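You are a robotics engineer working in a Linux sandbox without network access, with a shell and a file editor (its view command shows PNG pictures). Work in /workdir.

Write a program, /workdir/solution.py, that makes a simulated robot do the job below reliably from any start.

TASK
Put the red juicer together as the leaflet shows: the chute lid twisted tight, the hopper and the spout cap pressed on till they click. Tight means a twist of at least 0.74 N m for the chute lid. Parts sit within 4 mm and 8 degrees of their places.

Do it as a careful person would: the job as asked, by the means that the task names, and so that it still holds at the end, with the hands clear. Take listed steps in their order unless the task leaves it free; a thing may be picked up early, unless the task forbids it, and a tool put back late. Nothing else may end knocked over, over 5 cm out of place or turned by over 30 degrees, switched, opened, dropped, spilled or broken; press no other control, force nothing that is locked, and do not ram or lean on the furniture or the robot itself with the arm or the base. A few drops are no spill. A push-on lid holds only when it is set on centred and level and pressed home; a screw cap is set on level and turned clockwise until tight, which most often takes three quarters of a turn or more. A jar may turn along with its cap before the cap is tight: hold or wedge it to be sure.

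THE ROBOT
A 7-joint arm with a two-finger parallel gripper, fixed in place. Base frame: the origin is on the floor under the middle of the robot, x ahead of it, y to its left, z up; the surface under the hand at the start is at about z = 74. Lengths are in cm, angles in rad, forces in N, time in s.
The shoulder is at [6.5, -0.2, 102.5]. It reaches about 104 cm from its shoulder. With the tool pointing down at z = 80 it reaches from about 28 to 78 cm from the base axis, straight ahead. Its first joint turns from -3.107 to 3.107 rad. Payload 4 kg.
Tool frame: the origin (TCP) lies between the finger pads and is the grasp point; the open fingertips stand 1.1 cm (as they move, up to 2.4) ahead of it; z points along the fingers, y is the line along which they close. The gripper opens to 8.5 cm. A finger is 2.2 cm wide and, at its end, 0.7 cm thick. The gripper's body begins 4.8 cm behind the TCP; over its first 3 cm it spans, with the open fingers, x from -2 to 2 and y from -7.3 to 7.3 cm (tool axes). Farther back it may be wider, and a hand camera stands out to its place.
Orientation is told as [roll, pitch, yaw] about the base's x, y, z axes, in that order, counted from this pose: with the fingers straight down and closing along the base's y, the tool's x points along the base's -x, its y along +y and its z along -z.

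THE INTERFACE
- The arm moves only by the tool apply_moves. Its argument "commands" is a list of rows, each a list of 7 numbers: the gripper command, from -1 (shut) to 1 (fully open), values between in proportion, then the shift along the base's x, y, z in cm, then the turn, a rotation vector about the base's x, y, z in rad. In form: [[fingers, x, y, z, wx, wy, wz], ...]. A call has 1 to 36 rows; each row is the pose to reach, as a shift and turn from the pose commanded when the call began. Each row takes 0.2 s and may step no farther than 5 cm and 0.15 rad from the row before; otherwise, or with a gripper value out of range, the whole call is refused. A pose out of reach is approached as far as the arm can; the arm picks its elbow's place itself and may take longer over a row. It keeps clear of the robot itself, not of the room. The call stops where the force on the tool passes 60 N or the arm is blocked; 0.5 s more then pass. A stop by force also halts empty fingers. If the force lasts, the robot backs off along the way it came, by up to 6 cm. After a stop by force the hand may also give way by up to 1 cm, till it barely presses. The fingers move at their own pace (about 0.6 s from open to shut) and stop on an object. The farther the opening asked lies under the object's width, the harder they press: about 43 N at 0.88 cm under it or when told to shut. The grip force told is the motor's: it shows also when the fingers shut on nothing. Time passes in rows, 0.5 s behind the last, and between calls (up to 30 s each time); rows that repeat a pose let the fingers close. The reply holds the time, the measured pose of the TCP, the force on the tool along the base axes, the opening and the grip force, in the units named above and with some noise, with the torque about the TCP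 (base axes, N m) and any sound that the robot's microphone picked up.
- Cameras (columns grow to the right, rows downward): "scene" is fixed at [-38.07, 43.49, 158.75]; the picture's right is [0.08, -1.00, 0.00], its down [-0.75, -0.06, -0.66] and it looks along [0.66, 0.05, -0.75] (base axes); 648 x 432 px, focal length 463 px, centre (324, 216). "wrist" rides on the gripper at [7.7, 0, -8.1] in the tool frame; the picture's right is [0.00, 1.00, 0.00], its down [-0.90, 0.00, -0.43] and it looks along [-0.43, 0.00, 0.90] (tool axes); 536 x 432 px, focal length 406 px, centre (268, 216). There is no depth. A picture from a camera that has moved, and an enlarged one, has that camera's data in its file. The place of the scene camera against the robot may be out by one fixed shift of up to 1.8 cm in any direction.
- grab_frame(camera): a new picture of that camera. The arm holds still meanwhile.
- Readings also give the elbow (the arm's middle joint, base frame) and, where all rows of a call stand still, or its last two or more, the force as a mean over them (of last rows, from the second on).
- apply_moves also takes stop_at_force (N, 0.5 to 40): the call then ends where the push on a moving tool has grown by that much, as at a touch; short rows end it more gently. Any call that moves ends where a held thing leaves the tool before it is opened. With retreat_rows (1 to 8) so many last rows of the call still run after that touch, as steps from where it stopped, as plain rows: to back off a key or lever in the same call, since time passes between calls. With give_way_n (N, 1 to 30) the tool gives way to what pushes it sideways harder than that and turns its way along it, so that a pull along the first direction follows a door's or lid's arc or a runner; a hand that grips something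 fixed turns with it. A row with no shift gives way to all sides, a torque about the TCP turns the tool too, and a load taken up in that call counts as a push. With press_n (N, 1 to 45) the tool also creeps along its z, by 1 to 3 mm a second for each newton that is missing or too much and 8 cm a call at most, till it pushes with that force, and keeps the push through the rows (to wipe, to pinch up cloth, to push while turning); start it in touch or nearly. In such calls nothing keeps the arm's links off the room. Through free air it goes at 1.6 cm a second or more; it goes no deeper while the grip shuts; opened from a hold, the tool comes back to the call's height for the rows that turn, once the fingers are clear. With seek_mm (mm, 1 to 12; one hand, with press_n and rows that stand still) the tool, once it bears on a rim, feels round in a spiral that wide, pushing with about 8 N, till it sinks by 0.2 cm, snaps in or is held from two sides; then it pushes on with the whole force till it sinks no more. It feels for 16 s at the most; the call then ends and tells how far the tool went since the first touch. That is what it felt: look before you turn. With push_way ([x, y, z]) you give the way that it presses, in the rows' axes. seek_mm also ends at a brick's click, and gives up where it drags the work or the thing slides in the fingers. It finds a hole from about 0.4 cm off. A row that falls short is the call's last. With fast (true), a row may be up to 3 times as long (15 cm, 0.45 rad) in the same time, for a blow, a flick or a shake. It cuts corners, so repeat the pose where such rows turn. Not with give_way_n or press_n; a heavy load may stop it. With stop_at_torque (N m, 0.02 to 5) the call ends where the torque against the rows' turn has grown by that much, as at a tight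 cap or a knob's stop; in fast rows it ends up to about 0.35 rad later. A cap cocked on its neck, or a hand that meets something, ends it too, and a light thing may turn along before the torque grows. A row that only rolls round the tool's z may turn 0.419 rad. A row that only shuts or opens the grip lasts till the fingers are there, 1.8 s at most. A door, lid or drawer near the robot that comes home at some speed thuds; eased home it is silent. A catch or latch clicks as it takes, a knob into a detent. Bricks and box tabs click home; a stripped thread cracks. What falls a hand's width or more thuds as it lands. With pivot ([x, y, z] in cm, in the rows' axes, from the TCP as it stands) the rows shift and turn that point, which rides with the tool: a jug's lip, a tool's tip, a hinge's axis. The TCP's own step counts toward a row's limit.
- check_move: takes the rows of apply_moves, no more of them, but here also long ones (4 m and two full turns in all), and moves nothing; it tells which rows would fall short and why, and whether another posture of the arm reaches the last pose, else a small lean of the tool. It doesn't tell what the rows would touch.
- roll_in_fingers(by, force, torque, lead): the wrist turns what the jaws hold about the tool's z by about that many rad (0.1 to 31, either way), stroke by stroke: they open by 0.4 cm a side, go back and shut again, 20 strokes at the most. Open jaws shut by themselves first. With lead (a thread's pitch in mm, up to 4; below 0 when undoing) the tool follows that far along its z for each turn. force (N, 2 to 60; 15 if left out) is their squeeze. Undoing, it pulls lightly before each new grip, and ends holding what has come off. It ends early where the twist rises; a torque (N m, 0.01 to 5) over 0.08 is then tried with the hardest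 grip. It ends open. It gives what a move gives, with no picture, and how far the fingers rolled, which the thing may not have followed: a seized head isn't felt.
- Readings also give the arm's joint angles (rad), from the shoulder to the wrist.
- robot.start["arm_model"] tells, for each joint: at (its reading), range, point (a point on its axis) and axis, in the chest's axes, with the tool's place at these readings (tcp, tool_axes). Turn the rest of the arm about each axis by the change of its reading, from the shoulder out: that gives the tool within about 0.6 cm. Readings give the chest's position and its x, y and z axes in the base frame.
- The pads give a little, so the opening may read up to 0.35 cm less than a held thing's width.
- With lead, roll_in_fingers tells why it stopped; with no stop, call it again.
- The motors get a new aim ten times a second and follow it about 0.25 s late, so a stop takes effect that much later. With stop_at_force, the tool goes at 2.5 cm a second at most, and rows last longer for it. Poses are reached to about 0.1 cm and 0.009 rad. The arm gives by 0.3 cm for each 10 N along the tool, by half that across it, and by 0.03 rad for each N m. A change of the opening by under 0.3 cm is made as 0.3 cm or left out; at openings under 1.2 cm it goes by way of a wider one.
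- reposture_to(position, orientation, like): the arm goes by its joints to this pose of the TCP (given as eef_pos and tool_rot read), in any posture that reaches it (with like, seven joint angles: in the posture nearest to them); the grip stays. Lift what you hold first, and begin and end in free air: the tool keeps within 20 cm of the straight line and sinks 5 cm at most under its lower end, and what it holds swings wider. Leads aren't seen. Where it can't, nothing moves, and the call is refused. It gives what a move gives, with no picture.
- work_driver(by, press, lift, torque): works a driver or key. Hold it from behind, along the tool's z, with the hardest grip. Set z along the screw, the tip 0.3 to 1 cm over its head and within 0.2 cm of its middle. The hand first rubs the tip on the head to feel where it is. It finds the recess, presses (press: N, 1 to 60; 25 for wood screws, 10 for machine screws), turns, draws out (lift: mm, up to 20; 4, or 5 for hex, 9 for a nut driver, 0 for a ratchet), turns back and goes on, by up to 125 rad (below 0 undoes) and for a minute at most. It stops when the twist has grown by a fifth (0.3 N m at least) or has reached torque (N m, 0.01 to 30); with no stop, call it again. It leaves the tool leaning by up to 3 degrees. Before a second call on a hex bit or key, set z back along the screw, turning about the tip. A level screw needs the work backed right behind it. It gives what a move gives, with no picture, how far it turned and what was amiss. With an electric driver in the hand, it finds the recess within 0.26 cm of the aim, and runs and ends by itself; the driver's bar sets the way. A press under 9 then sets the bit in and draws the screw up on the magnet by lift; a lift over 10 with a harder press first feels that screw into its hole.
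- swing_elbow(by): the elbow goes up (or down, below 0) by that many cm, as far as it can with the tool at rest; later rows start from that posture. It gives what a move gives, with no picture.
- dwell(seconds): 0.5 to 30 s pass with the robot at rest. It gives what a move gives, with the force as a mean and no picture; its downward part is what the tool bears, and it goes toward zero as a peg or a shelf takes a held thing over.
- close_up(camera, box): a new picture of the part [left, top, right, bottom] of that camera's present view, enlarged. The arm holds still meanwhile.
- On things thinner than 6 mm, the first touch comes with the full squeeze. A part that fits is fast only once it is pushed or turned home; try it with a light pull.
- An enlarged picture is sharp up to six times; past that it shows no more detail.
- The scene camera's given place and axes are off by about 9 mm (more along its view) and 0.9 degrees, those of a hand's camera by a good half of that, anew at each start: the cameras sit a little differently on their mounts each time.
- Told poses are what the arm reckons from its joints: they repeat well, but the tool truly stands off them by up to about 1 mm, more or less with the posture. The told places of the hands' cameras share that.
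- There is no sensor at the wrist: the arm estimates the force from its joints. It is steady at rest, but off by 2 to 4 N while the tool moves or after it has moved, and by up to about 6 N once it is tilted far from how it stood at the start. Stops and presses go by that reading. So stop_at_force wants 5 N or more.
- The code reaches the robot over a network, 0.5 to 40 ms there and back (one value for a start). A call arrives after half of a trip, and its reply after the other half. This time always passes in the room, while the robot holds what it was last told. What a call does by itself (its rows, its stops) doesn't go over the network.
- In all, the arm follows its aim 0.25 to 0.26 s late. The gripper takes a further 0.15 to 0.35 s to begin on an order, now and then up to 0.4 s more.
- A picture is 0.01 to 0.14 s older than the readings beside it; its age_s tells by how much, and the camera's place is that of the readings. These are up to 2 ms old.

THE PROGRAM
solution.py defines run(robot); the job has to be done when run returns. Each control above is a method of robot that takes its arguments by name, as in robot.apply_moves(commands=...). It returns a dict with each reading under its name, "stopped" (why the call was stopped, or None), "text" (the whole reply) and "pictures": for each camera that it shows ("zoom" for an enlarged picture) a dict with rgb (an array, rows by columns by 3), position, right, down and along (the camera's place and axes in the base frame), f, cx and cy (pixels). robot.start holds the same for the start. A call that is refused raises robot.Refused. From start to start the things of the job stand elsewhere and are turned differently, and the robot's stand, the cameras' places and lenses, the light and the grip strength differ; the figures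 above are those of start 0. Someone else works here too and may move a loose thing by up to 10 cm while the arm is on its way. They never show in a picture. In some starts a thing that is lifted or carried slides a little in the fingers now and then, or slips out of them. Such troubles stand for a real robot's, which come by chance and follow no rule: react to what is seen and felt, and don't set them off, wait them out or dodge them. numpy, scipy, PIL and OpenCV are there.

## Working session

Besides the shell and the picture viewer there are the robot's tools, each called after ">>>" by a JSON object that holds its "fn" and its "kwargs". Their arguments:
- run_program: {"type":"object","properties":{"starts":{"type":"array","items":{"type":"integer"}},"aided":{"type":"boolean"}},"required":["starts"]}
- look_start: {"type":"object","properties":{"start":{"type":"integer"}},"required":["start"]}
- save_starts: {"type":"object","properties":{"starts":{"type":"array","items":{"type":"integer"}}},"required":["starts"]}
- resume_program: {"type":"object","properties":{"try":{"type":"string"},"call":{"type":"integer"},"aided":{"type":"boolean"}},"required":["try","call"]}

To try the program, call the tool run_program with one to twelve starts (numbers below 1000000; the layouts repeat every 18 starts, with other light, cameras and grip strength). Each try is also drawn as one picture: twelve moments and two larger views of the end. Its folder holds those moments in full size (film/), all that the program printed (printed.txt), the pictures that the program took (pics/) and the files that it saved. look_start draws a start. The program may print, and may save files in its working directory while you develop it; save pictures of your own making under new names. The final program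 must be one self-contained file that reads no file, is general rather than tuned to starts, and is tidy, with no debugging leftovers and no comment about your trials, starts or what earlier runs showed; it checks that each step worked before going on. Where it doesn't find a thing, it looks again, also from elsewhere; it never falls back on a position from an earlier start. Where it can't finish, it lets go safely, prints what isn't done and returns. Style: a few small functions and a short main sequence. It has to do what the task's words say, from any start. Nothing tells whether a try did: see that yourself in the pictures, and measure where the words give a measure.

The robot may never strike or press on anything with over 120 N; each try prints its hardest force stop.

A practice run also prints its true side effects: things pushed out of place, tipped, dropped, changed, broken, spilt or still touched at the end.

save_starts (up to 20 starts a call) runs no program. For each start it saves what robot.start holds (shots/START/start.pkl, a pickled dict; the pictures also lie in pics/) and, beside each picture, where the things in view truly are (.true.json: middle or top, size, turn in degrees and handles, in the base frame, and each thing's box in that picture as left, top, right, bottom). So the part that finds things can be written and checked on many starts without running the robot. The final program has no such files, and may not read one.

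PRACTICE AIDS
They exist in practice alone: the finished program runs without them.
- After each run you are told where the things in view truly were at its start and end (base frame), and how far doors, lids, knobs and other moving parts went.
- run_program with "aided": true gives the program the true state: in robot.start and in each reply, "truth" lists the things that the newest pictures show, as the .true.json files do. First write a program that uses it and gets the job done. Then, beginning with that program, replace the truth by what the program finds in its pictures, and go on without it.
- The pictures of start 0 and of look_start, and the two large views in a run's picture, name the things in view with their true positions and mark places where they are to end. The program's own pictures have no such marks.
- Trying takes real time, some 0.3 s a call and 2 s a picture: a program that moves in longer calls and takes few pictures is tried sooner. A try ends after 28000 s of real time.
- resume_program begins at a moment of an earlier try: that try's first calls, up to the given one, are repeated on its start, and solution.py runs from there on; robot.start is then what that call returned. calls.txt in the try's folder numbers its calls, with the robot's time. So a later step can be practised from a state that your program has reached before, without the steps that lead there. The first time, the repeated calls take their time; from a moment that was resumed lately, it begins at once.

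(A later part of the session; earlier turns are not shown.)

```bash
cd /workdir && cat src/c_arm.py src/e_eye.py src/f_job.py
```

```text
# ---------------------------------------------------------------- the arm

class Arm:
    """Sends rows to the robot and keeps its newest readings."""

    def __init__(self, robot):
        self.robot = robot
        self.opening = 8.5
        self.holding = False
        self.clicked = False
        self.note(robot.start)

    def note(self, reply):
        self.reply = reply
        self.hand = frame(reply["eef_pos"], *reply["tool_rot"]) @ FINGERS_DOWN
        self.force, self.twist, self.width = np.array(reply["ft_force"]), reply["torque"][2], reply["grip_width"]
        self.clicked |= any(sound in reply["text"] for sound in ("heard: snap", "heard: click"))
        return reply["stopped"]

    def send(self, moves, **options):
        """Rows of shifts and turns; returns why the arm stopped short, or None."""
        rows = [[self.opening / 4.25 - 1, *map(float, move)] for move in moves]
        return self.note(self.robot.apply_moves(commands=rows, **options))

    def move_to(self, hand):
        turn = Rotation.from_matrix(hand[:3, :3] @ self.hand[:3, :3].T).as_rotvec()
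        return np.r_[hand[:3, 3] - self.hand[:3, 3], turn]

    def follow(self, path, step=3.5, **options):
        """Go through the poses in turn; returns why the arm stopped short, or None."""
        corners = coordinates(np.array([self.hand, *path]))
        if len(path) == 1:
            corners[:, 5] = np.unwrap(corners[:, 5])
        legs = np.diff(corners, axis=0)
        lengths = np.maximum(np.linalg.norm(legs[:, :3], axis=1) / step, np.linalg.norm(legs[:, 3:], axis=1) / 0.11)
        marks = np.r_[0, np.cumsum(lengths + 1e-6)]
        along = np.linspace(0, marks[-1], int(np.ceil(marks[-1])) + 1)[1:]
        hands = poses(np.stack([np.interp(along, marks, column) for column in corners.T], 1))
        for chunk in np.array_split(hands, int(np.ceil(len(hands) / 24))):
            stopped = self.send([self.move_to(hand) for hand in chunk], **options)
            if stopped:
                return stopped
        return None

    def go(self, path, step=3.5):
        """Follow a way that ought to be free."""
        stopped = self.follow(path, step)
        if stopped and "left the tool" in stopped and not self.holding:
            stopped = self.follow(path[-1:], step)
        if stopped:
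            raise Trouble(f"the arm was stopped: {stopped}")

    def settle(self, hand):
        """Take out what is left of the error at a pose in free air."""
        for _ in range(3):
            error = self.move_to(hand)
            if np.linalg.norm(error[:3]) < 0.08 and np.linalg.norm(error[3:]) < 0.008:
                return
            self.go([hand])

    def fingers(self, opening):
        self.opening = min(opening, 8.5)
        self.send([np.zeros(6)] * 3)

    def raise_elbow(self):
        """Bring the arm into its plain posture, with the tool at rest."""
        if abs(self.reply["joint angles"][2]) > 0.5:
            self.note(self.robot.swing_elbow(by=10))

    def unfold(self, bearing):
        """Bring the hand high over the table at that bearing, with the arm in its plain posture."""
        over = SHOULDER + [42 * np.cos(bearing), 42 * np.sin(bearing), 10]
        swing = bearing - np.arctan2(*(self.hand[:3, 3] - SHOULDER)[1::-1])
        self.go([frame(over, yaw=swing + heading(self.hand @ FINGERS_DOWN)) @ FINGERS_DOWN])
        self.note(self.robot.reposture_to(position=over.tolist(), orientation=[0, 0.3, bearing - np.pi],
                                          like=[bearing, 0.2, 0, 1.4, 0, 1.1, 0]))


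class Eye:
    """The wrist camera, and what it tells of things whose place is nearly known."""

    def __init__(self, arm):
        self.arm, self.correction = arm, np.eye(4)
        self.mount = np.linalg.inv(arm.hand) @ told_camera(arm.robot.start["pictures"]["wrist"])

    def look(self):
        self.picture = Picture(self.arm.robot.grab_frame(camera="wrist")["pictures"]["wrist"], self.correction)
        self.picture.mask_fingers(self.arm.hand, self.arm.width)
        return self.picture

    def locate(self, name, pose, reach, hiders=()):
        """Where a part stands, within that reach of a pose."""
        turn = 0.06 * (name == BOWL)
        support, fit = best_fit(SHAPES[name], self.look(), pose, (reach, reach, 0, 0, 0, turn),
                                (0.3, 0.3, 0.05, 0, 0, turn), hiders=hiders)
        if support < 0.3:
            raise Trouble(f"the {name} is not where it should be")
        return raised(fit, pose[2, 3] - fit[2, 3])

    def grip(self, name, grip):
        """How a part now sits in the fingers."""
        hand, turn = self.arm.hand, 0.09 * (name == BOWL)
        pose, spread = hand @ np.linalg.inv(grip), (0.2, 0.1, 0.3, 0.01, 0.03, 0.7 * turn)
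        support, fit = best_fit(SHAPES[name], self.look(), pose, (0.3, 0.2, 0.5, 0, 0.03, turn), spread, hand)
        if support < 0.45:
            slid = best_fit(SHAPES[name], self.picture, pose, (0.6, 0.15, 2.3, 0, 0.09, 0), spread, hand)
            support, fit = max((support, fit), slid, key=first)
        if support < 0.3:
            raise Trouble(f"the {name} does not sit right in the fingers")
        return np.linalg.inv(fit) @ hand if turn or np.linalg.norm((fit - pose)[:3, 3]) > 0.25 else grip

    def has_moved(self, shape, pose, hiders=()):
        """Whether the last picture has a shape's place well in view, and does not show it there."""
        support, _ = best_fit(shape, self.picture, pose, (0.2, 0.2, 0, 0, 0, 0), (0.2, 0.2, 0.03, 0, 0, 0.01), hiders=hiders)
        return support < 0.125 and len(Outline(self.picture, shape, pose, hiders).points) > 100


# ---------------------------------------------------------------- the job

ROUND_THE_BASE = ((31, 0), (31, 22), (0, 20), (-31, 20), (-31, 0), (0, 0))
IN_BETWEEN = ((-18, -8), (-40, 8), (-16, 12), (16, 32), (33, 10), (16, -6))


def outward(point):
    """The yaw at which the hand's camera faces away from the robot, over this point."""
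    return np.arctan2(*(point - SHOULDER)[1::-1]) - np.pi


class Job:
    """Knows where everything stands and does the steps of the leaflet."""

    def __init__(self, robot):
        self.arm = Arm(robot)
        self.eye = Eye(self.arm)
        self.at, self.fitted, self.walls = {}, [], np.zeros((0, 4))
        self.grip = None

    def posts(self, but=None):
        return np.reshape([(*placed(pose, (x, 0, 0))[:2], radius, pose[2, 3] + height) for name, pose in self.at.items()
                           if name != but for x, radius, height in POSTS[name]], (-1, 4))

    def juicer(self):
        return juicer_with(self.fitted), self.at[BASE]

    def seat(self, name):
        return self.at[STEPS[name].parent] @ frame(STEPS[name].place)

    def travel(self, goal, name=None):
        """Go to a pose over everything that stands about, empty or with a part in the hand."""
        balls = laden_balls(name, self.grip) if name else hand_balls(self.arm.opening)
        path = route(self.arm.hand, goal, balls, self.posts(name), self.walls)
        if path is None:
            raise Trouble("there is no free way")
        self.arm.go(path)
        self.arm.raise_elbow()
        self.arm.settle(goal)

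    # Looking about.

    def aim_camera(self, target, distance, turn=0.0, pitch=0.445):
        self.arm.opening = 8.5
        self.travel(viewpoint(self.eye.mount, target, distance, self.posts(), self.walls, outward(target) + turn, pitch))

    def view(self, *where):
        self.aim_camera(*where)
        return self.eye.look()

    def views_round(self, spots):
        pictures = []
        for x, y in spots:
            with suppress(Trouble):
                pictures.append(self.view(placed(self.at[BASE], (x, y, 0)), 46))
        return pictures

    def find_base(self):
        """Look down at the largest red thing in the scene camera's picture; failing that, all along the table."""
        spots = [np.array([55 * np.cos(bearing), 55 * np.sin(bearing), TABLE]) for bearing in (0.8, 0.3, 1.3, -0.2)]
        spots = largest_red_thing(Picture(self.arm.robot.grab_frame(camera="scene")["pictures"]["scene"], np.eye(4))) + spots
        self.arm.unfold(outward(spots[0]) + np.pi)
        for spot in spots:
            base = find_juicer([], [self.view(spot, 46)])
            if base is not None:
                return base
        raise Trouble("the motor base is nowhere to be seen")

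    def get_bearings(self):
        """Find the base, learn from views of it how the camera truly sits on the wrist, and find the parts."""
        for _ in range(3):
            self.at[BASE] = base = self.find_base()
            pictures = [self.view(raised(base, 13)[:3, 3], *how) for how in ((30,), (24, 2, 0), (21, 0, 0.1), (24, -2, 0))]
            overview = self.views_round(ROUND_THE_BASE)
            support, correction = calibrate(pictures + overview, base)
            if support > 0.35:
                self.eye.correction = correction
                self.walls = table_bounds(overview, base)
                return self.take_stock(overview)
        raise Trouble("the views of the motor base do not agree")

    def take_stock(self, pictures):
        """Note where the juicer and the loose parts stand, with more views if one is in doubt."""
        loose = [name for name in STEPS if name not in self.fitted]
        for more in ((), IN_BETWEEN):
            pictures = pictures + self.views_round(more)
            base = find_juicer(self.fitted, pictures)
            if base is not None:
                self.at = {name: base @ np.linalg.inv(self.at[BASE]) @ self.at[name] for name in [BASE] + self.fitted}
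                found = find_parts(loose, pictures, self.juicer())
                self.at.update({name: pose for name, (_, pose) in found.items()})
                if len(found) == len(loose) and min(map(first, found.values())) > 0.33:
                    return
        if base is None:
            raise Trouble("the motor base is nowhere to be seen")

    def verify(self, name):
        """See, from where the hand is, that a part sits in its seat; and note just how."""
        seat = self.seat(name)
        pose = self.eye.locate(name, seat, 0.5, [(juicer_with(list(STEPS)[:list(STEPS).index(name)]), self.at[BASE])])
        if apart(pose, seat) > 0.7 or self.eye.has_moved(*self.juicer(), [(SHAPES[name], pose)]):
            raise Trouble(f"the {name} does not sit in its place")
        self.at[name] = pose

    # Taking and setting down.

    def plan(self, name):
        """Choose the grip, the turn of the part in its seat, and the height from which it goes straight down."""
        seat, posts, grasp = self.seat(name), self.posts(name), STEPS[name].grasp
        around = np.hypot(*(posts[:, :2] - seat[:2, 3]).T) < 0.6
        rise = posts[around, 3].max() + 1.6 - seat[2, 3]
        for grip, turned in grip_options(name, self.at[name], seat, rise, posts, posts[~around], self.walls):
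            take = self.at[name] @ grip
            if (route(self.arm.hand, backed(take, 9), hand_balls(grasp.width + grasp.play), self.posts(), self.walls)
                    and route(raised(take, 2), raised(turned @ grip, rise), laden_balls(name, grip), posts, self.walls)):
                return grip, turned, rise
        raise Trouble(f"there is no way to take the {name}")

    def grasp(self, name, grip):
        """Look at the part from behind the grip and again from close by, go in and take hold."""
        arm, grasp = self.arm, STEPS[name].grasp
        arm.opening = min(grasp.width + grasp.play, 8.5)
        self.travel(backed(self.at[name] @ grip, 9))
        self.at[name] = self.eye.locate(name, self.at[name], 1.2)
        near = backed(self.at[name] @ grip, grasp.depth + 0.8)
        arm.go([near], step=2.5)
        arm.settle(near)
        if apart(self.eye.locate(name, self.at[name], 0.3), self.at[name]) > 0.4:
            raise Trouble(f"the {name} has moved")
        if arm.follow([self.at[name] @ grip], step=0.5, stop_at_force=8):
            raise Trouble(f"the fingers met something at the {name}")
        arm.fingers(grasp.squeeze)
        if abs(arm.width - grasp.width) > 0.3:
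            raise Trouble(f"the fingers missed the {name}")
        self.grip, arm.holding = grip, True

    def lower(self, name, goal):
        """Set the part into its seat; where it lands on an edge, feel round for the way in."""
        arm, drop = self.arm, STEPS[name].drop
        for shift in [(0, 0, 0)] + [(r * np.cos(a), r * np.sin(a), 0) for r in (0.17, 0.34) for a in TURNS[::6]]:
            aim = frame(shift) @ goal
            above = raised(aim, arm.hand[2, 3] - goal[2, 3] + 0.4 * any(shift))
            if any(shift):
                arm.go([above])
            arm.settle(above)
            if not arm.follow([raised(aim, drop or 0.6)], step=0.4, stop_at_force=6) and not drop:
                arm.follow([raised(aim, -0.8)], step=0.12, stop_at_force=5)
            if arm.hand[2, 3] - goal[2, 3] < drop + 0.4:
                return
        raise Trouble(f"the {name} does not go into its seat")

    def release(self, name):
        arm, grasp = self.arm, STEPS[name].grasp
        arm.holding = False
        arm.fingers(grasp.width + min(grasp.play, 1.2))
        clear = raised(arm.hand, grasp.depth + 0.5)
        arm.go([clear, backed(clear, 7)], step=1.5)

    def set_in(self, name):
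        """Take one part from the table and put it into its place."""
        grip, seat, rise = self.plan(name)
        self.grasp(name, grip)
        self.arm.go([raised(self.arm.hand, 2)], step=1.0)
        self.grip = self.eye.grip(name, self.grip)
        self.travel(raised(seat @ self.grip, rise), name)
        self.grip = self.eye.grip(name, self.grip)
        if self.eye.has_moved(*self.juicer(), [(SHAPES[name], self.arm.hand @ np.linalg.inv(self.grip))]):
            raise Trouble("the motor base has moved")
        if name == "spout cap":
            self.press_cap(seat @ self.grip)
        else:
            self.lower(name, seat @ self.grip)
        self.at[name] = seat
        self.release(name)
        self.verify(name)

    # Making fast.

    def press_cap(self, goal):
        """Press the cap home, leaning toward the bowl's middle so that the light bowl does not tip."""
        arm, inward = self.arm, self.at[BOWL][:3, 0]
        arm.go([raised(goal, 1.6)])
        arm.settle(raised(goal, 1.6))
        arm.go([raised(goal, 0.3)], step=0.2)
        arm.clicked, rest, start = False, arm.force, arm.hand[:3, 3]
        for push in np.r_[np.zeros(4), np.arange(1, 19, 0.8)]:
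            load, moved = arm.force - rest, arm.hand[:3, 3] - start
            lacking = min(5 + 0.6 * push, 12) + load @ inward
            lean = np.clip(0.05 * lacking, -0.05, 0.15)
            sink = np.clip(0.05 * (push - load[2]), 0, 0.12) * (lacking < 3)
            arm.send([np.r_[lean * inward - sink * UP, 0, 0, 0]] * 2)
            if arm.clicked:
                return
            if moved[2] < -0.8 or moved @ inward > 0.9:
                break
        raise Trouble("the spout cap did not click")

    def twist_lid(self):
        """Take the chute from straight above and turn it clockwise till the lid is at its stop."""
        arm, name = self.arm, "chute lid"
        for _ in range(3):
            lid = self.at[name]
            self.grasp(name, grip_pose(STEPS[name].grasp, outward(lid[:3, 3]) + 1.2 - heading(lid)))
            arm.holding = False
            turn, firm, peak = 0.0, 0.0, 0.0
            while turn < 2.7 and firm < 1.0 and peak < 1.05:
                step = 0.05 if peak > 0.4 else 0.14
                arm.send([[0, 0, -0.15 * step * (peak < 0.6), 0, 0, -step]])
                turn, firm, peak = turn + step, firm + step * (peak > 0.55), max(peak, arm.twist)
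            arm.send([[0, 0, 0, 0, 0, share * (0.07 + 0.03 * arm.twist)] for share in (0.5, 1)])
            self.release(name)
            if peak > 0.8:
                return self.verify(name)
        raise Trouble("the chute lid did not get tight")

    def press_hopper(self):
        """Press the hopper home with both fingertips on the ledge round its hole."""
        arm, place = self.arm, self.at["feed hopper"][:3, 3]
        ledge = frame(place) @ grip_pose(Grasp(1.8, 0, 4.7, 0), outward(place))
        arm.opening, arm.clicked = 4.7, False
        self.travel(raised(ledge, 6))
        arm.follow([raised(ledge, -1)], step=0.3, stop_at_force=6)
        for force in (15, 27, 35):
            if not arm.clicked:
                arm.send([np.zeros(6)] * 8, press_n=force, push_way=[0, 0, -1])
        arm.go([raised(ledge, 10)], step=1.5)
        if not arm.clicked:
            raise Trouble("the feed hopper did not click")
        self.verify("feed hopper")

    # A step, with another try after a mishap.

    def let_go(self, name):
        """Put a part that is still held back where it stood, and take the hand clear."""
        arm = self.arm
        if arm.holding and arm.width > STEPS[name].grasp.width - 0.3:
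            home = self.at[name] @ self.grip
            self.travel(raised(home, 2.5), name)
            arm.follow([raised(home, -0.5)], step=0.3, stop_at_force=6)
        self.release(name)

    def find_again(self, name):
        """Look round anew; returns whether the part is in its seat."""
        self.take_stock(self.views_round(ROUND_THE_BASE))
        for part in [STEPS[name].parent] * (name == "spout cap") + [name] * (name not in self.at):
            self.aim_camera(self.seat(part)[:3, 3] + POSTS[part][0][2] * UP, 22, 0, 0.2)
            self.verify(part)
        return apart(self.at[name], self.seat(name)) < 0.7

    def fit(self, name):
        for attempt in range(5):
            try:
                if not ((attempt or name not in self.at) and self.find_again(name)):
                    self.set_in(name)
                if name == "chute lid":
                    self.twist_lid()
                if name == "feed hopper":
                    self.press_hopper()
                return self.fitted.append(name)
            except Trouble as trouble:
                print(f"Trying again: {trouble}.")
                self.let_go(name)
        raise Trouble(f"the {name} could not be fitted")


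def run(robot):
    job = Job(robot)
    try:
        job.get_bearings()
        for name in STEPS:
            job.fit(name)
        print("The juicer is put together.")
    except Trouble as trouble:
        print(f"Stopped: {trouble}. Not done: {', '.join(name for name in STEPS if name not in job.fitted)}.")
```

```bash
cd /workdir && cat src/d_shapes.py src/d_sight.py src/d_fit.py src/d_find.py
```

```text
@dataclass
class Shape:
    """What a part looks like."""
    tint: tuple           # against the table: brightness, red over green, green over blue, as logarithms
    section: list         # of the body that is turned about its axis, as (radius, height)
    more: tuple = ()      # further such bodies, each as its place along x and its section
    edges: tuple = ()     # straight ones, from end to end
    marks: tuple = ()     # red or orange points that tell which way round it stands

    def bodies(self):
        return [(0, self.section), *self.more]


BEAKER = [(3.58, 0.2), (4.0, 9.5), (3.75, 9.5), (3.35, 0.4), (0, 0.4), (0, 0)]
TRAY = [(4.36, 0.1), (4.33, 1.0), (4.08, 1.0), (3.85, 0.55), (0, 0.55), (0, 0)]
SHAPES = {
    BASE: Shape(None, [(7.0, 0.3), (6.85, 6.0), (6.27, 12.4), (6.12, 13.33), (5.5, 13.33), (5.3, 12.52),
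                                   (0.62, 12.52), (0.43, 16.5), (0, 16.5), (0, 0)],
                more=((-11.8, TRAY), (11.8, TRAY)), marks=((0, -5.9, 12.5), (0, -6.1, 12.5))),
    "juice beaker": Shape((-0.15, -0.05, -0.03), BEAKER),
    "pulp beaker": Shape((-1.15, -0.07, -0.12), BEAKER),
    "froth sieve": Shape((-0.22, -0.17, -0.02),
                         [(4.3, 1.9), (3.5, 1.9), (3.6, 3.1), (3.3, 3.1), (2.86, 0.1), (0, 0.1), (0, 0), (3.1, 0)]),
    "shaft seal": Shape((-0.5, 0.1, 0.63), [(1.59, 0.05), (1.59, 1.39), (0.69, 1.39), (0.72, 0)]),
    "juicing bowl": Shape(
        (-0.5, -0.06, -0.04), [(5.3, 0), (5.87, 1.3), (5.9, 7.2), (5.56, 7.2), (5.54, 1.15), (1.7, 1.12), (1.68, 0.2)],
        more=((-10.4, [(1.12, 1.0), (1.2, 3.0), (0.48, 3.0), (0.38, 4.15), (0, 4.15), (0, 1.0)]),),
        edges=tuple(((x, sign * y, z), (far_x, sign * y, far_z)) for sign in (1, -1)
                    for x, far_x, y, z, far_z in ((6.3, 11.3, 1.5, 3.05, 2.65), (-6.3, -9.0, 0.88, 2.35, 2.35)))),
    "spout cap": Shape((-0.4, -0.39, 0.18), [(1.15, 0.05), (1.19, 1.8), (0.9, 2.12), (0, 2.12), (0, 0)]),
    "wiper cage": Shape((-0.2, -0.06, -0.1), [(5.35, 3.45), (5.35, 5.0), (4.94, 5.0), (4.94, 3.45)],
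                        more=((0, [(4.65, 0), (4.71, 0.5), (3.79, 0.5), (3.87, 0)]),),
                        marks=tuple((0, y, z) for y in (4.7, -4.7) for z in (1.2, 2.0, 2.8))),
    "cone strainer": Shape((-0.43, 0.16, 0.25), [(4.33, 4.83), (4.56, 5.8), (4.2, 5.8), (3.98, 4.83)],
                           more=((0, [(3.0, 0), (3.2, 1.0), (2.88, 1.0), (2.72, 0.42), (1.72, 0.42), (1.74, 0)]),)),
    "screw auger": Shape((-1.0, -0.1, -0.15), [(2.33, 0), (3.74, 5.0), (0.98, 6.35), (0.94, 8.55), (0, 8.8), (0, 0)]),
    "chute lid": Shape((-0.53, -0.09, -0.06),
                       [(6.38, 0.2), (6.43, 1.35), (2.79, 4.25), (2.8, 11.2), (2.4, 11.2), (2.4, 3.6), (5.9, 0)]),
    "feed hopper": Shape((-0.73, 0.49, -0.18),
                         [(3.06, 0), (5.0, 3.0), (5.04, 4.4), (4.68, 4.4), (4.7, 3.2), (3.01, 1.6), (2.35, 1.4), (2.85, 0)]),
    "food pusher": Shape((-0.1, -0.11, -0.13),
                         [(2.22, 0.25), (2.25, 7.0), (2.8, 7.45), (1.5, 8.25), (1.5, 10.85), (1.2, 11.2), (0, 11.2), (0, 0)]),
}


def place_on_base(name):
    return np.zeros(3) if name == BASE else place_on_base(STEPS[name].parent) + STEPS[name].place


def juicer_with(names):
    """The shape of the base with these parts on it."""
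    base = SHAPES[BASE]
    more, edges = list(base.more), []
    for name in names:
        place = place_on_base(name)
        more += [(x + place[0], [(r, z + place[2]) for r, z in section]) for x, section in SHAPES[name].bodies()]
        edges += [place + ends for ends in SHAPES[name].edges]
    return Shape(None, base.section, more, edges, base.marks)


# ---------------------------------------------------------------- pictures

def told_camera(data):
    """The pose of a picture's camera as the robot gives it; its axes are right, down and along."""
    camera = frame(data["position"])
    camera[:3, :3] = Rotation.from_matrix(np.column_stack([data["right"], data["down"], data["along"]])).as_matrix()
    return camera


def nudged(numbers):
    """A pose from a shift and a turn, six numbers or an array of them."""
    return frame(numbers[..., :3], *np.moveaxis(numbers[..., 3:], -1, 0))


def look_up(image, pixels):
    """An image's values at an array (rows, columns, 2) of pixel places; zero outside it."""
    if not pixels.size:
        return np.zeros(pixels.shape[:2] + image.shape[2:], image.dtype)
    return cv2.remap(image, (pixels - 0.5).astype(np.float32), None, cv2.INTER_LINEAR)


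class Picture:
    """A camera's picture, with the place of the camera and the edges in it."""

    def __init__(self, data, correction):
        self.told = told_camera(data)
        self.camera, self.focal, self.centre = self.told @ correction, data["f"], np.array([data["cx"], data["cy"]])
        tone = gaussian_filter(np.log(np.asarray(data["rgb"], np.float32) + 25), (0.9, 0.9, 0))
        self.free = np.pad(np.ones(np.subtract(tone.shape[:2], 8), np.float32), 4)
        self.tint = tone @ np.float32([[1 / 3, 1, 0], [1 / 3, -1, 1], [1 / 3, 0, -1]])
        self.tint -= np.median(self.tint[self.tint[..., 0] >= np.quantile(self.tint[..., 0], 0.6)], 0)
        down, right = np.gradient(tone, axis=(0, 1))
        strength = np.sqrt((right ** 2 + down ** 2).sum(-1)) + 1e-6
        around, grain = gaussian_filter(strength, 3), np.median(strength)
        weight = (strength - 0.7 * around).clip(0) / (0.6 * strength + 1.5 * grain) / strength ** 2
        # The edges' normals with their angle doubled, so that either sign of the contrast counts alike.
        self.edges = np.stack([(right ** 2 - down ** 2).sum(-1), (2 * right * down).sum(-1)], -1) * weight[..., None]
        self.blurred = {}

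    def mask_fingers(self, hand, opening):
        side, tip = opening / 2, tip_ahead(opening)
        finger = [(1.2, side - 0.1, side + 1.0, tip), (1.2, side - 0.1, side + 1.6, tip - 4.0)]
        link = [(1.7, side, side + 1.9, tip - 3.4), (2.0, side, side + 3.8, tip - 6.5)]
        for sign, ends in product((1, -1), (finger, link)):
            corners = [(x, sign * y, z) for wide, inner, outer, z in ends for x in (wide, -wide) for y in (inner, outer)]
            cv2.fillConvexPoly(self.free, cv2.convexHull(self.pixels(hand, corners).astype(np.int32)), 0)

    def pixels(self, poses, points, camera=None):
        """Where points of a part show, for one pose of it or an array of them."""
        lens = np.array([[self.focal, 0, self.centre[0], 0], [0, self.focal, self.centre[1], 0], [0, 0, 1, 0]])
        views = (lens @ np.linalg.inv(self.camera if camera is None else camera) @ poses).astype(poses.dtype)
        column, row, depth = np.moveaxis(views, -2, 0) @ np.c_[points, np.ones(len(points))].T.astype(views.dtype)
        depth = depth.clip(0.1)
        return np.stack([column / depth, row / depth], -1)

    def eye(self, pose):
        return (np.linalg.inv(pose) @ self.camera)[:3, 3]

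    def shows(self, pose, points, hiders=()):
        """Which points are in the picture, and not behind the fingers or these (shape, pose)."""
        seen = look_up(self.free, self.pixels(pose, points)[None])[0] > 0.5
        for shape, where in hiders:
            seen &= ~hidden(shape, placed(np.linalg.inv(where) @ pose, points), self.eye(where))
        return seen

    def tints(self, pose, points):
        """Brightness, red over green and green over blue at these points, counted from the table's; or NaN."""
        return np.where(self.shows(pose, points)[:, None], look_up(self.tint, self.pixels(pose, points)[None])[0], np.nan)

    def edge_strength(self, pixels, normals, blur=0):
        """How clearly there is an edge with these normals at pixels (any number, point, 2)."""
        if blur not in self.blurred:
            self.blurred[blur] = gaussian_filter(self.edges * self.free[..., None], (blur, blur, 0))
        edges, (x, y) = look_up(self.blurred[blur], pixels), normals.T.astype(np.float32)
        return edges[..., 0] * (x * x - y * y) + edges[..., 1] * 2 * x * y


# ---------------------------------------------------------------- outlines

@cache
def section_image(section):
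    """A body's section, filled, with 20 pixels to the cm and a margin of 1 cm."""
    image = np.zeros((720, 200), np.uint8)
    cv2.fillPoly(image, [np.round((np.array(section) + [0, 1]) * 20).astype(np.int32)], 1)
    return cv2.erode(image, np.ones((3, 3), np.uint8))


def hidden(shape, points, eye):
    """Which points a shape hides from the eye; all in the shape's frame."""
    top, ways = max(z for _, section in shape.bodies() for _, z in section), unit(eye - points)
    length = ((top - points[:, 2]) / ways[:, 2].clip(0.3)).max(initial=1)
    rays = points[:, None] + ways[:, None] * np.arange(0.2, min(length, 34), 0.15)[:, None]
    covered = np.zeros(len(points), bool)
    for x, section in shape.bodies():
        places = np.stack([np.hypot(rays[..., 0] - x, rays[..., 1]), rays[..., 2] + 1], -1)
        covered |= look_up(section_image(tuple(section)), 20 * places + 0.5).any(1)
    return covered


def straight_line(ends, spacing):
    """Points and directions along a straight edge."""
    along = np.subtract(ends[1], ends[0])
    points = np.linspace(*ends, int(np.linalg.norm(along) / spacing) + 3)[1:-1]
    return points, np.tile(unit(along), (len(points), 1))


def lathe_lines(x, section, eye, spacing):
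    """Points and directions along a body's rings, and along its sides as the eye sees them."""
    away, bearing = np.hypot(eye[0] - x, eye[1]), np.arctan2(eye[1], eye[0] - x)
    for (r, z), (next_r, next_z) in zip(section, section[1:] + section[:1]):
        if r > 0:
            a = np.linspace(0, 2 * np.pi, int(2 * np.pi * r / spacing) + 6, endpoint=False)
            yield np.c_[x + r * np.cos(a), r * np.sin(a), 0 * a + z], np.c_[-np.sin(a), np.cos(a), 0 * a]
        grazing = (next_z - z) * r + (next_r - r) * (eye[2] - z)
        if r > 0 and next_z - z > 0.9 and abs(grazing) < (next_z - z) * away:
            for a in bearing + np.array([1, -1]) * np.arccos(grazing / ((next_z - z) * away)):
                yield straight_line([(x + r * np.cos(a), r * np.sin(a), z),
                                     (x + next_r * np.cos(a), next_r * np.sin(a), next_z)], 2 * spacing)


class Outline:
    """The edges of a shape that a picture should show, with the shape at about this pose."""

    def __init__(self, picture, shape, pose, hiders=(), round_only=False, apart=6):
        self.picture, self.pose = picture, pose
        eye = picture.eye(pose)
        self.scale = picture.focal / np.linalg.norm(eye - max(z for _, z in shape.section) * UP)
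        lines = [(*line, x == 0) for x, section in shape.bodies() for line in lathe_lines(x, section, eye, apart / self.scale)]
        lines += [(*straight_line(ends, 0.5 * apart / self.scale), False) for ends in shape.edges]
        points, directions, centred = zip(*(line for line in lines if line[2] or not round_only))
        centred, points = np.repeat(centred, [len(line) for line in points]), np.vstack(points)
        seen = ~hidden(shape, points, eye)
        self.whole = seen.sum()
        seen &= picture.shows(pose, points, hiders)
        self.points, self.centred = points[seen], centred[seen]
        along = picture.pixels(pose, points + 0.01 * np.vstack(directions)) - picture.pixels(pose, points)
        self.normals = unit(along)[seen, ::-1] * [1, -1]

    def off_axis(self):
        self.points, self.normals, self.centred = (each[~self.centred] for each in (self.points, self.normals, self.centred))
        return self

    def strength(self, poses, blur=0):
        """For each of many poses: the sum of the edges that lie under the outline."""
        batches = np.array_split(poses.astype(np.float32), len(poses) // 300 + 1)
        return np.concatenate([self.picture.edge_strength(self.picture.pixels(batch, self.points), self.normals, blur).sum(1)
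                               for batch in batches])

    def match(self, pose, reach):
        """Find the edge next to each point, so many pixels away at most."""
        steps = np.linspace(-reach - 0.5, reach + 0.5, int(4 * reach) + 3)
        pixels = self.picture.pixels(pose, self.points)
        profile = self.picture.edge_strength(pixels + steps[:, None, None] * self.normals, self.normals)
        best, each = (profile * (1 - 0.4 * (steps[:, None] / reach) ** 2))[1:-1].argmax(0) + 1, np.arange(len(pixels))
        near = profile[np.clip(best + np.arange(-2, 3)[:, None], 0, len(steps) - 1), each].clip(0) + 1e-6
        self.found = pixels + (steps[best] + np.linspace(-1, 1, 5) @ near / near.sum(0))[:, None] * self.normals
        self.weights = profile[best, each].clip(0, 1) ** 2

    def misses(self, pose, camera=None):
        """How many pixels the outline lies off the edges that were found."""
        unspun = placed(frame(yaw=-heading(np.linalg.inv(self.pose) @ pose)), self.points)
        pixels = self.picture.pixels(pose, np.where(self.centred[:, None], unspun, self.points), camera)
        return self.weights * ((pixels - self.found) * self.normals).sum(1)


# ---------------------------------------------------------------- fitting

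def lattice(reach, step):
    """All shifts and turns within six reaches, in these steps."""
    axes = [np.arange(-round(r / s), round(r / s) + 1) * s for r, s in zip(reach, np.broadcast_to(step, 6))]
    return np.stack(np.meshgrid(*axes, indexing="ij"), -1)


def guesses(shape, picture, pose, reach, pivot, hiders=(), round_only=False, count=3):
    """The poses, within that reach about the pivot, at which most edges lie under the shape's outline."""
    outline = Outline(picture, shape, pose, hiders, round_only, apart=8)
    if len(outline.points) < 10:
        return []
    offsets = lattice(reach, np.repeat([3.3, 0.45], 3) / outline.scale)
    poses = pivot @ nudged(offsets.reshape(-1, 6)) @ np.linalg.inv(pivot) @ pose
    strength = outline.strength(poses, 1.5)
    tops = np.flatnonzero(strength == maximum_filter(strength.reshape(offsets.shape[:-1]), 5).ravel())
    return list(poses[tops[np.argsort(-strength[tops])[:count]]])


def refine(shape, pictures, pose, spread, pivot, hiders=(), round_only=False):
    """Draw a shape's outline onto the edges near it, by shifts and turns about the pivot of about that spread.

    Returns how well the edges then support it, from 0 to 1, and the pose.
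    """
    numbers, inside = np.zeros(6), np.linalg.inv(pivot) @ pose
    outlines = [Outline(picture, shape, pose, hiders, round_only) for picture in pictures]
    outlines = [outline for outline in outlines if len(outline.points) > 0.1 * outline.whole]

    def misses(numbers):
        moved = pivot @ nudged(numbers * spread) @ inside
        return np.concatenate([numbers] + [outline.misses(moved) for outline in outlines])

    for reach in (3, 2, 1.5):
        for outline in outlines:
            outline.match(pose, reach)
        numbers = least_squares(misses, numbers, loss="soft_l1", f_scale=0.5, ftol=1e-3).x
        pose = pivot @ nudged(numbers * spread) @ inside
    points = sum(len(outline.points) for outline in outlines)
    return sum(outline.strength(pose[None])[0] for outline in outlines) / (points + 15), pose


def best_fit(shape, picture, pose, reach, spread, pivot=None, hiders=()):
    """Search within a reach and refine; returns the support and the pose."""
    starts = [pose] + guesses(shape, picture, pose, reach, pose if pivot is None else pivot, hiders, count=5)
    fits = [refine(shape, [picture], start, spread, start if pivot is None else pivot, hiders) for start in starts]
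    return max(fits, key=first)


def calibrate(pictures, base):
    """Correct the camera's place on the wrist so that all pictures of the base agree.

    Returns the least support in any picture, and the correction.
    """
    outlines = []
    for picture in pictures:
        outline = Outline(picture, SHAPES[BASE], base)
        if len(outline.points) > 0.6 * outline.whole:
            _, fit = best_fit(SHAPES[BASE], picture, base, (1.8, 1.8, 1.2, 0, 0, 0), (0.3, 0.3, 0.3, 0.01, 0.01, 0.03))
            outline.match(fit, 1.5)
            outlines.append(outline)

    def unpack(numbers):
        return nudged(numbers[:6] * np.repeat([0.5, 0.008], 3)), base @ frame([*numbers[6:8], 0], yaw=0.05 * numbers[8])

    def misses(numbers):
        correction, pose = unpack(numbers)
        return np.concatenate([2 * numbers] + [outline.misses(pose, outline.picture.told @ correction) for outline in outlines])

    numbers = np.zeros(9)
    for reach in (3, 2, 1.5):
        numbers = least_squares(misses, numbers, loss="soft_l1", f_scale=0.5, ftol=1e-4).x
        correction, pose = unpack(numbers)
        for picture in pictures:
            picture.camera = picture.told @ correction
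        for outline in outlines:
            outline.match(pose, reach)
    return min((outline.strength(pose[None])[0] / len(outline.points) for outline in outlines), default=0), correction


# ---------------------------------------------------------------- finding

def table_point(picture, pixel, height=0.0):
    """The point that a pixel shows, taken to lie this high over the table."""
    ray = picture.camera[:3, :3] @ [*(pixel - picture.centre), picture.focal]
    return picture.camera[:3, 3] + ray * (TABLE + height - picture.camera[2, 3]) / ray[2]


def largest_patch(mask):
    """The columns and rows of a mask's largest patch, thin lines left out."""
    labels, _ = label(binary_opening(mask, np.ones((3, 3))))
    return np.argwhere(labels.T == np.bincount(labels.ravel(), minlength=2)[1:].argmax() + 1)


def largest_red_thing(picture):
    """The place on the table under it, as a list that is empty if there is none."""
    pixels = largest_patch(picture.tint[..., 1] > 0.45)
    return [table_point(picture, pixels.mean(0), 6) - 6 * UP] if len(pixels) > 100 else []


def table_bounds(pictures, base):
    """Tall posts just beyond those edges of the table at which there may be a wall."""
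    points = lattice((80, 80, 0, 0, 0, 0), 1.0)[..., :3].reshape(161, 161, 3)
    wood = np.any([(abs(picture.tints(base, points.reshape(-1, 3))) < [0.7, 0.09, 0.08]).all(-1) for picture in pictures], 0)
    cells = largest_patch(wood.reshape(161, 161).T) - 80
    (left, front), (right, back) = cells.min(0) - 4.5, cells.max(0) + 4.5
    posts = []
    for start, end in ((left, front), (left, back)), ((left, back), (right, back)), ((right, back), (right, front)):
        line = np.linspace((*start, 0), (*end, 0), 25)
        if np.any([picture.shows(base, line) for picture in pictures], 0).mean() > 0.4:
            posts += [(x, y, 3, 200) for x, y, _ in placed(base, line)]
    return np.reshape(posts, (-1, 4))


def likeness(shape, pictures, pose):
    """How well the colour at that pose suits the shape, from 0 to 1."""
    if shape.tint is None:
        return 1.0
    faces = [(r * np.cos(a), r * np.sin(a), z) for ends in zip(shape.section, shape.section[1:])
             for r, z in straight_line(ends, 1.0)[0] for a in TURNS[::4]]
    tints = np.vstack([picture.tints(pose, faces) for picture in pictures])
    tints = tints[np.isfinite(tints[:, 0])]
    return np.exp(-(((np.median(tints, 0) - shape.tint) / [0.9, 0.4, 0.35]) ** 2).sum()) if len(tints) else 0.0


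def candidates(shape, pictures, hiders=()):
    """Places on the table where the shape may stand, as (rating, pose)."""
    found = []
    for picture in pictures:
        middle = frame(table_point(picture, picture.centre), yaw=heading(picture.camera))
        reach = np.r_[picture.centre * np.linalg.norm(picture.eye(middle)) / picture.focal, 0, 0, 0, 0]
        peaks = guesses(shape, picture, middle, reach, middle, round_only=True, count=int(200 / shape.section[0][0] ** 2))
        for guess in [peak for peak in peaks if likeness(shape, [picture], peak) > 0.45][:2]:
            if all(apart(guess, pose) > 0.7 for _, pose in found):
                views = [view for view in pictures if view.shows(guess, [UP])[0]]
                support, pose = refine(shape, views, guess, (0.3, 0.3, 0, 0, 0, 0), guess, hiders, round_only=True)
                found.append((support * likeness(shape, views or [picture], pose), pose))
    return found


def turned(shape, pictures, pose):
    """Turn a pose about its axis till what sticks out lies on edges and the marks lie on red; then refine it."""
    pictures, fine = [view for view in pictures if view.shows(pose, [UP])[0]], frame(yaw=np.radians(np.arange(-15, 15)))
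    if not pictures:
        return 0.0, pose
    ratings, poses = [], []
    for middle in pose @ frame(yaw=TURNS[::3]):
        outlines = [Outline(picture, shape, middle).off_axis() for picture in pictures]
        edges = sum(outline.strength(middle @ fine, 1) for outline in outlines) / (sum(len(o.points) for o in outlines) + 15)
        marks = np.reshape([placed(turn, shape.marks or np.zeros((0, 3))) for turn in fine], (-1, 3))
        red = np.nan_to_num([picture.tints(middle, marks)[:, 1].reshape(len(fine), -1) for picture in pictures])
        ratings += list(edges + 0.2 * red.sum((0, 2)) / max(len(shape.marks), 1))
        poses += list(middle @ fine)
    pose = poses[np.argmax(ratings)]
    return refine(shape, pictures, pose, (0.3, 0.3, 0, 0, 0, 0.03), pose)


def find_juicer(fitted, pictures):
    """The pose of the base with these parts on it, or None."""
    shape = juicer_with(fitted)
    places = sorted(candidates(shape, pictures), key=first, reverse=True)[:2]
    support, pose = max((turned(shape, pictures, pose) for _, pose in places), key=first, default=(0, None))
    return pose if support > 0.27 else None


def find_parts(names, pictures, juicer):
    """Ratings and poses of loose parts round the juicer (shape, pose): the surest first, and no two in one place."""
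    finds = [(rating, name, pose) for name in names for rating, pose in candidates(SHAPES[name], pictures, [juicer])]
    found, taken = {}, [(juicer[1], POSTS[BASE][0][1])]
    for rating, name, pose in sorted(finds, key=first, reverse=True):
        radius = POSTS[name][0][1]
        if rating > 0.24 and name not in found and all(apart(pose, other) > radius + size - 1.5 for other, size in taken):
            found[name] = rating, pose if STEPS[name].turns == 36 else turned(SHAPES[name], pictures, pose)[1]
            taken.append((pose, radius))
    return found
```

```bash
cd /workdir && cat src/dbg.py rep.py lab.py; ls runs | tail -30; cat src/y.py
```

```text
# ================= development only =================
import builtins, pickle, time, traceback
LOG = open('log.txt', 'w', buffering=1)
def dbg(*a): builtins.print(*a, file=LOG)
def say(*a): dbg(*a); builtins.print(*a)
print = say
SHOTS, STATE = [], dict(tag='start', name=None, known={})


class Logged:
    def __init__(self, robot):
        self._r = robot; self.start = robot.start; self.Refused = robot.Refused; self.n = 0
    def __getattr__(self, name):
        f = getattr(self._r, name)
        def call(**kw):
            r = f(**kw); self.n += 1
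            k = {a: (len(b) if a == 'commands' else b) for a, b in kw.items()}
            if name == 'grab_frame':
                job = STATE['job']; seen = {t['name']: t for t in r.get('truth') or []}
                for n, t in seen.items():
                    o = STATE['known'].get(n)
                    if o and n != STATE['name'] and n not in job.fitted and np.hypot(*np.subtract(t['centre'], o['centre'])[:2]) > 0.45:
                        say('   MOVED', n, o['centre'], '->', t['centre'], t['yaw'], t['tilt'], 'at', STATE['name'], self.n)
                    STATE['known'][n] = t
                callers = [fr.name for fr in traceback.extract_stack()[:-1]][-5:]
                SHOTS.append(dict(call=self.n, tag=callers, name=STATE['name'], hand=job.arm.hand, width=job.arm.width, truth=seen, camera=kw['camera'],
                                  at=dict(job.at), grip=job.grip, fitted=list(job.fitted), correction=job.eye.correction))
                pickle.dump(SHOTS, open('log.pkl', 'wb'))
                dbg(' #%d' % self.n, 'picture', len(SHOTS) + 1, *callers[-4:])
            elif 'eef_pos' in r:
                extra = [l for l in r['text'].split('\n') if l.split(':')[0] not in ('t','eef_pos','tool_rot','ft_force','torque','grip_width','grasp_force','joint angles','elbow','chest position','chest axes',"joints allow a turn about the tool's z of")]
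                dbg(' #%d'%self.n, name[:5], *k.values(), r['eef_pos'], r['tool_rot'], 'F', r['ft_force'], 'T', r['torque'], 'w', r['grip_width'], r['grasp_force'], 'q', ' '.join('%.1f'%v for v in r['joint angles']), extra or '')
            return r
        return call


def miss(name, pose):
    t = STATE['known'].get(name)
    if not t: return ''
    c = placed(pose, (0, -0.25 * (name == BOWL), t['size'][2] / 2))
    return 'miss %s yaw %.0f tilt %s' % (np.round(c - t['centre'], 2), (np.degrees(heading(pose)) - t['yaw'] + 180) % 360 - 180 if name in (BASE, BOWL, 'wiper cage') else 0, t['tilt'])


def wrap(owner, name, after):
    f = owner[name] if isinstance(owner, dict) else getattr(owner, name)
    def g(*a, **k):
        r = f(*a, **k); after(r, *a, **k); return r
    owner.__setitem__(name, g) if isinstance(owner, dict) else setattr(owner, name, g)

def _fit(r, shape, *a, **k):
    n = next((n for n, s in SHAPES.items() if s is shape), BASE)
    dbg('   fit', n, '%.2f' % r[0], miss(n, r[1]))
wrap(globals(), 'best_fit', _fit)
wrap(globals(), 'calibrate', lambda r, *a: dbg('   calibrated %.2f' % r[0], r[1][:3, 3].round(2)))
wrap(globals(), 'find_juicer', lambda r, *a: dbg('   juicer', None if r is None else miss(BASE, r)))
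wrap(globals(), 'find_parts', lambda r, names, *a: [dbg('   part', n, *(('%.2f' % r[n][0], miss(n, r[n][1])) if n in r else ['MISSING'])) for n in names])
wrap(Job, 'lower', lambda r, s, n, g: (say if np.linalg.norm((s.arm.hand - g)[:2, 3]) > 0.14 else dbg)('   lowered', n, (s.arm.hand - g)[:3, 3].round(2)))
_init, _step, _run = Job.__init__, Job.fit, run
def _i(self, robot): _init(self, robot); STATE['job'] = self
def _s(self, name): STATE['name'] = name; dbg('=====', name, 't', self.arm.reply['t'], 'cpu %.0f' % time.process_time()); _step(self, name)
Job.__init__, Job.fit = _i, _s
def run(robot):
    _run(Logged(robot))
    dbg('END t', STATE['job'].arm.reply['t'], 'cpu %.0f' % time.process_time())
"""Per run: least supports, worst misses, final errors."""
import pickle, sys, re, numpy as np
from rel import rel
for r in sys.argv[1:]:
    txt=open(r+'/log.txt').read(); L=pickle.load(open(r+'/log.pkl','rb')); b=None; last={}
    for e in L:
        b=e['truth'].get('motor base',b)
        if 'verify' in e['tag']:
            for n,v in rel(e['truth'],b).items(): last[n]=v
    bad=[v for v in last.values() if (lambda q: np.linalg.norm(q[:3])>.3 or q[3]>2 or (len(q)>4 and abs(q[4])>4))([float(x) for x in re.findall(r'-?\d+\.?\d*',v)])]
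    F=re.findall(r'fit (\w+ \w+) (-?[\d.]+)',txt); P=re.findall(r'part (\w+ \w+) (\S+)',txt)
    lo=sorted((float(s),n) for n,s in F if n!='motor base')[:2]; lb=min(float(s) for n,s in F if n=='motor base'); lp=min((s if s!='MISSING' else '0',n) for n,s in P)
    print(r[5:],'cal',re.findall(r'calibrated (\S+)',txt),'part',lp,'fit',lo,'base',lb,'| n',len(last),bad,re.findall(r'END t (\d+)',txt))
from data import *
import types, sys, time
def build(*parts):
    m=types.ModuleType('m'); sys.modules['m']=m
    exec(compile(''.join(open('src/'+p).read() for p in parts),'built','exec'),m.__dict__); return m
m=build('a_model.py','d_shapes.py','b_plan.py','d_sight.py','d_fit.py','d_find.py')
MOUNT=m.frame((7.7,0,-8.25))@m.frame(pitch=-0.445)@m.frame(yaw=np.pi/2)
def true_pose(e,name):
    t=e['truth'].get(name)
    if t is None: return None
    p=m.frame([*t['centre'][:2],t['centre'][2]-t['size'][2]/2],yaw=np.radians(t['yaw']))
    if abs(p[2,3]-74)<0.16: p[2,3]=74
    return p@m.frame([0,0.25,0]) if name=='juicing bowl' else p
CAL=pickle.load(open('cal.pkl','rb')) if os.path.exists('cal.pkl') else {}
def picture(e,corr=None):
    d=load(e['file'])
    if corr is None: corr=CAL.get((e['run'],e['camera']),np.eye(4))
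    p=m.Picture(d,corr)
    if e['camera']=='wrist': p.mask_fingers(e['hand'],e['width'])
    p.rgb=d['rgb']; return p
def overlay(p,name,pose,im=None,k=1,col=(255,0,255),hiders=()):
    im=cv2.resize(p.rgb,None,fx=k,fy=k,interpolation=cv2.INTER_CUBIC) if im is None else im
    o=m.Outline(p,m.SHAPES.get(name) if isinstance(name,str) else name,pose,hiders)
    for q in p.pixels(pose,o.points)*k-0.5: cv2.circle(im,(int(q[0]*16),int(q[1]*16)),10,col,-1,cv2.LINE_AA,4)
    return im
def crop(im,c,h,size=None):
    M=np.float32([[1,0,h-c[0]],[0,1,h-c[1]]]); o=cv2.warpAffine(im,np.round(M),(2*h,2*h))
    return o if size is None else cv2.resize(o,(size,size),interpolation=cv2.INTER_AREA if size<2*h else cv2.INTER_CUBIC)
CAL.update(pickle.load(open('selfcal.pkl','rb')))
020_start5
020_start7
020_start8
020_start9
021_start11
021_start12
021_start14
021_start16
021_start17
021_start18
021_start21
021_start23
021_start25
021_start28
021_start31
021_start35
022_start36
022_start39
023_start37
023_start38
023_start40
023_start41
023_start42
023_start43
023_start44
023_start45
023_start46
023_start47
023_start48
023_start49


def run(robot):
    robot = Logged(robot)
    j = Job(robot); arm = j.arm
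    on = lambda n, x, z: j.at[n] @ frame([x, 0, z])
    g = Grasp(0, 1.55, 1.0, 4.7, 4.7)
    H = frame(j.at['feed hopper'][:3, 3]) @ grip_pose(g, -2.2, 0, 1)
    arm.opening = 4.7
    arm.follow([shifted(H, 5 * UP)]); arm.settle(shifted(H, 5 * UP)); arm.follow([shifted(H, -UP)], step=0.3, stop_at_force=6)
    print(arm.hand[:3,3]-H[:3,3])
    j.zoom(j.at['chute lid'][:3,3]+10*UP, 16)
    for f in (8, 12, 16, 20, 24, 28, 32, 36):
        arm.note(robot.apply_moves(commands=[arm.row(arm.hand)]*6, press_n=f, push_way=[0,0,-1]))
        j.show('feed hopper')
        if 'heard' in arm.reply['text']: break
    arm.follow([shifted(arm.hand, 8 * UP)], step=1.5)
    j.show('feed hopper')
    j.put('food pusher', on('feed hopper', 0, 1.55-7.3), 11, ignore=['chute lid', 'feed hopper'], force=6)
    j.zoom(j.at['chute lid'][:3,3]+10*UP, 16)
    j.zoom(j.at['chute lid'][:3,3]-2*UP, 40)
```

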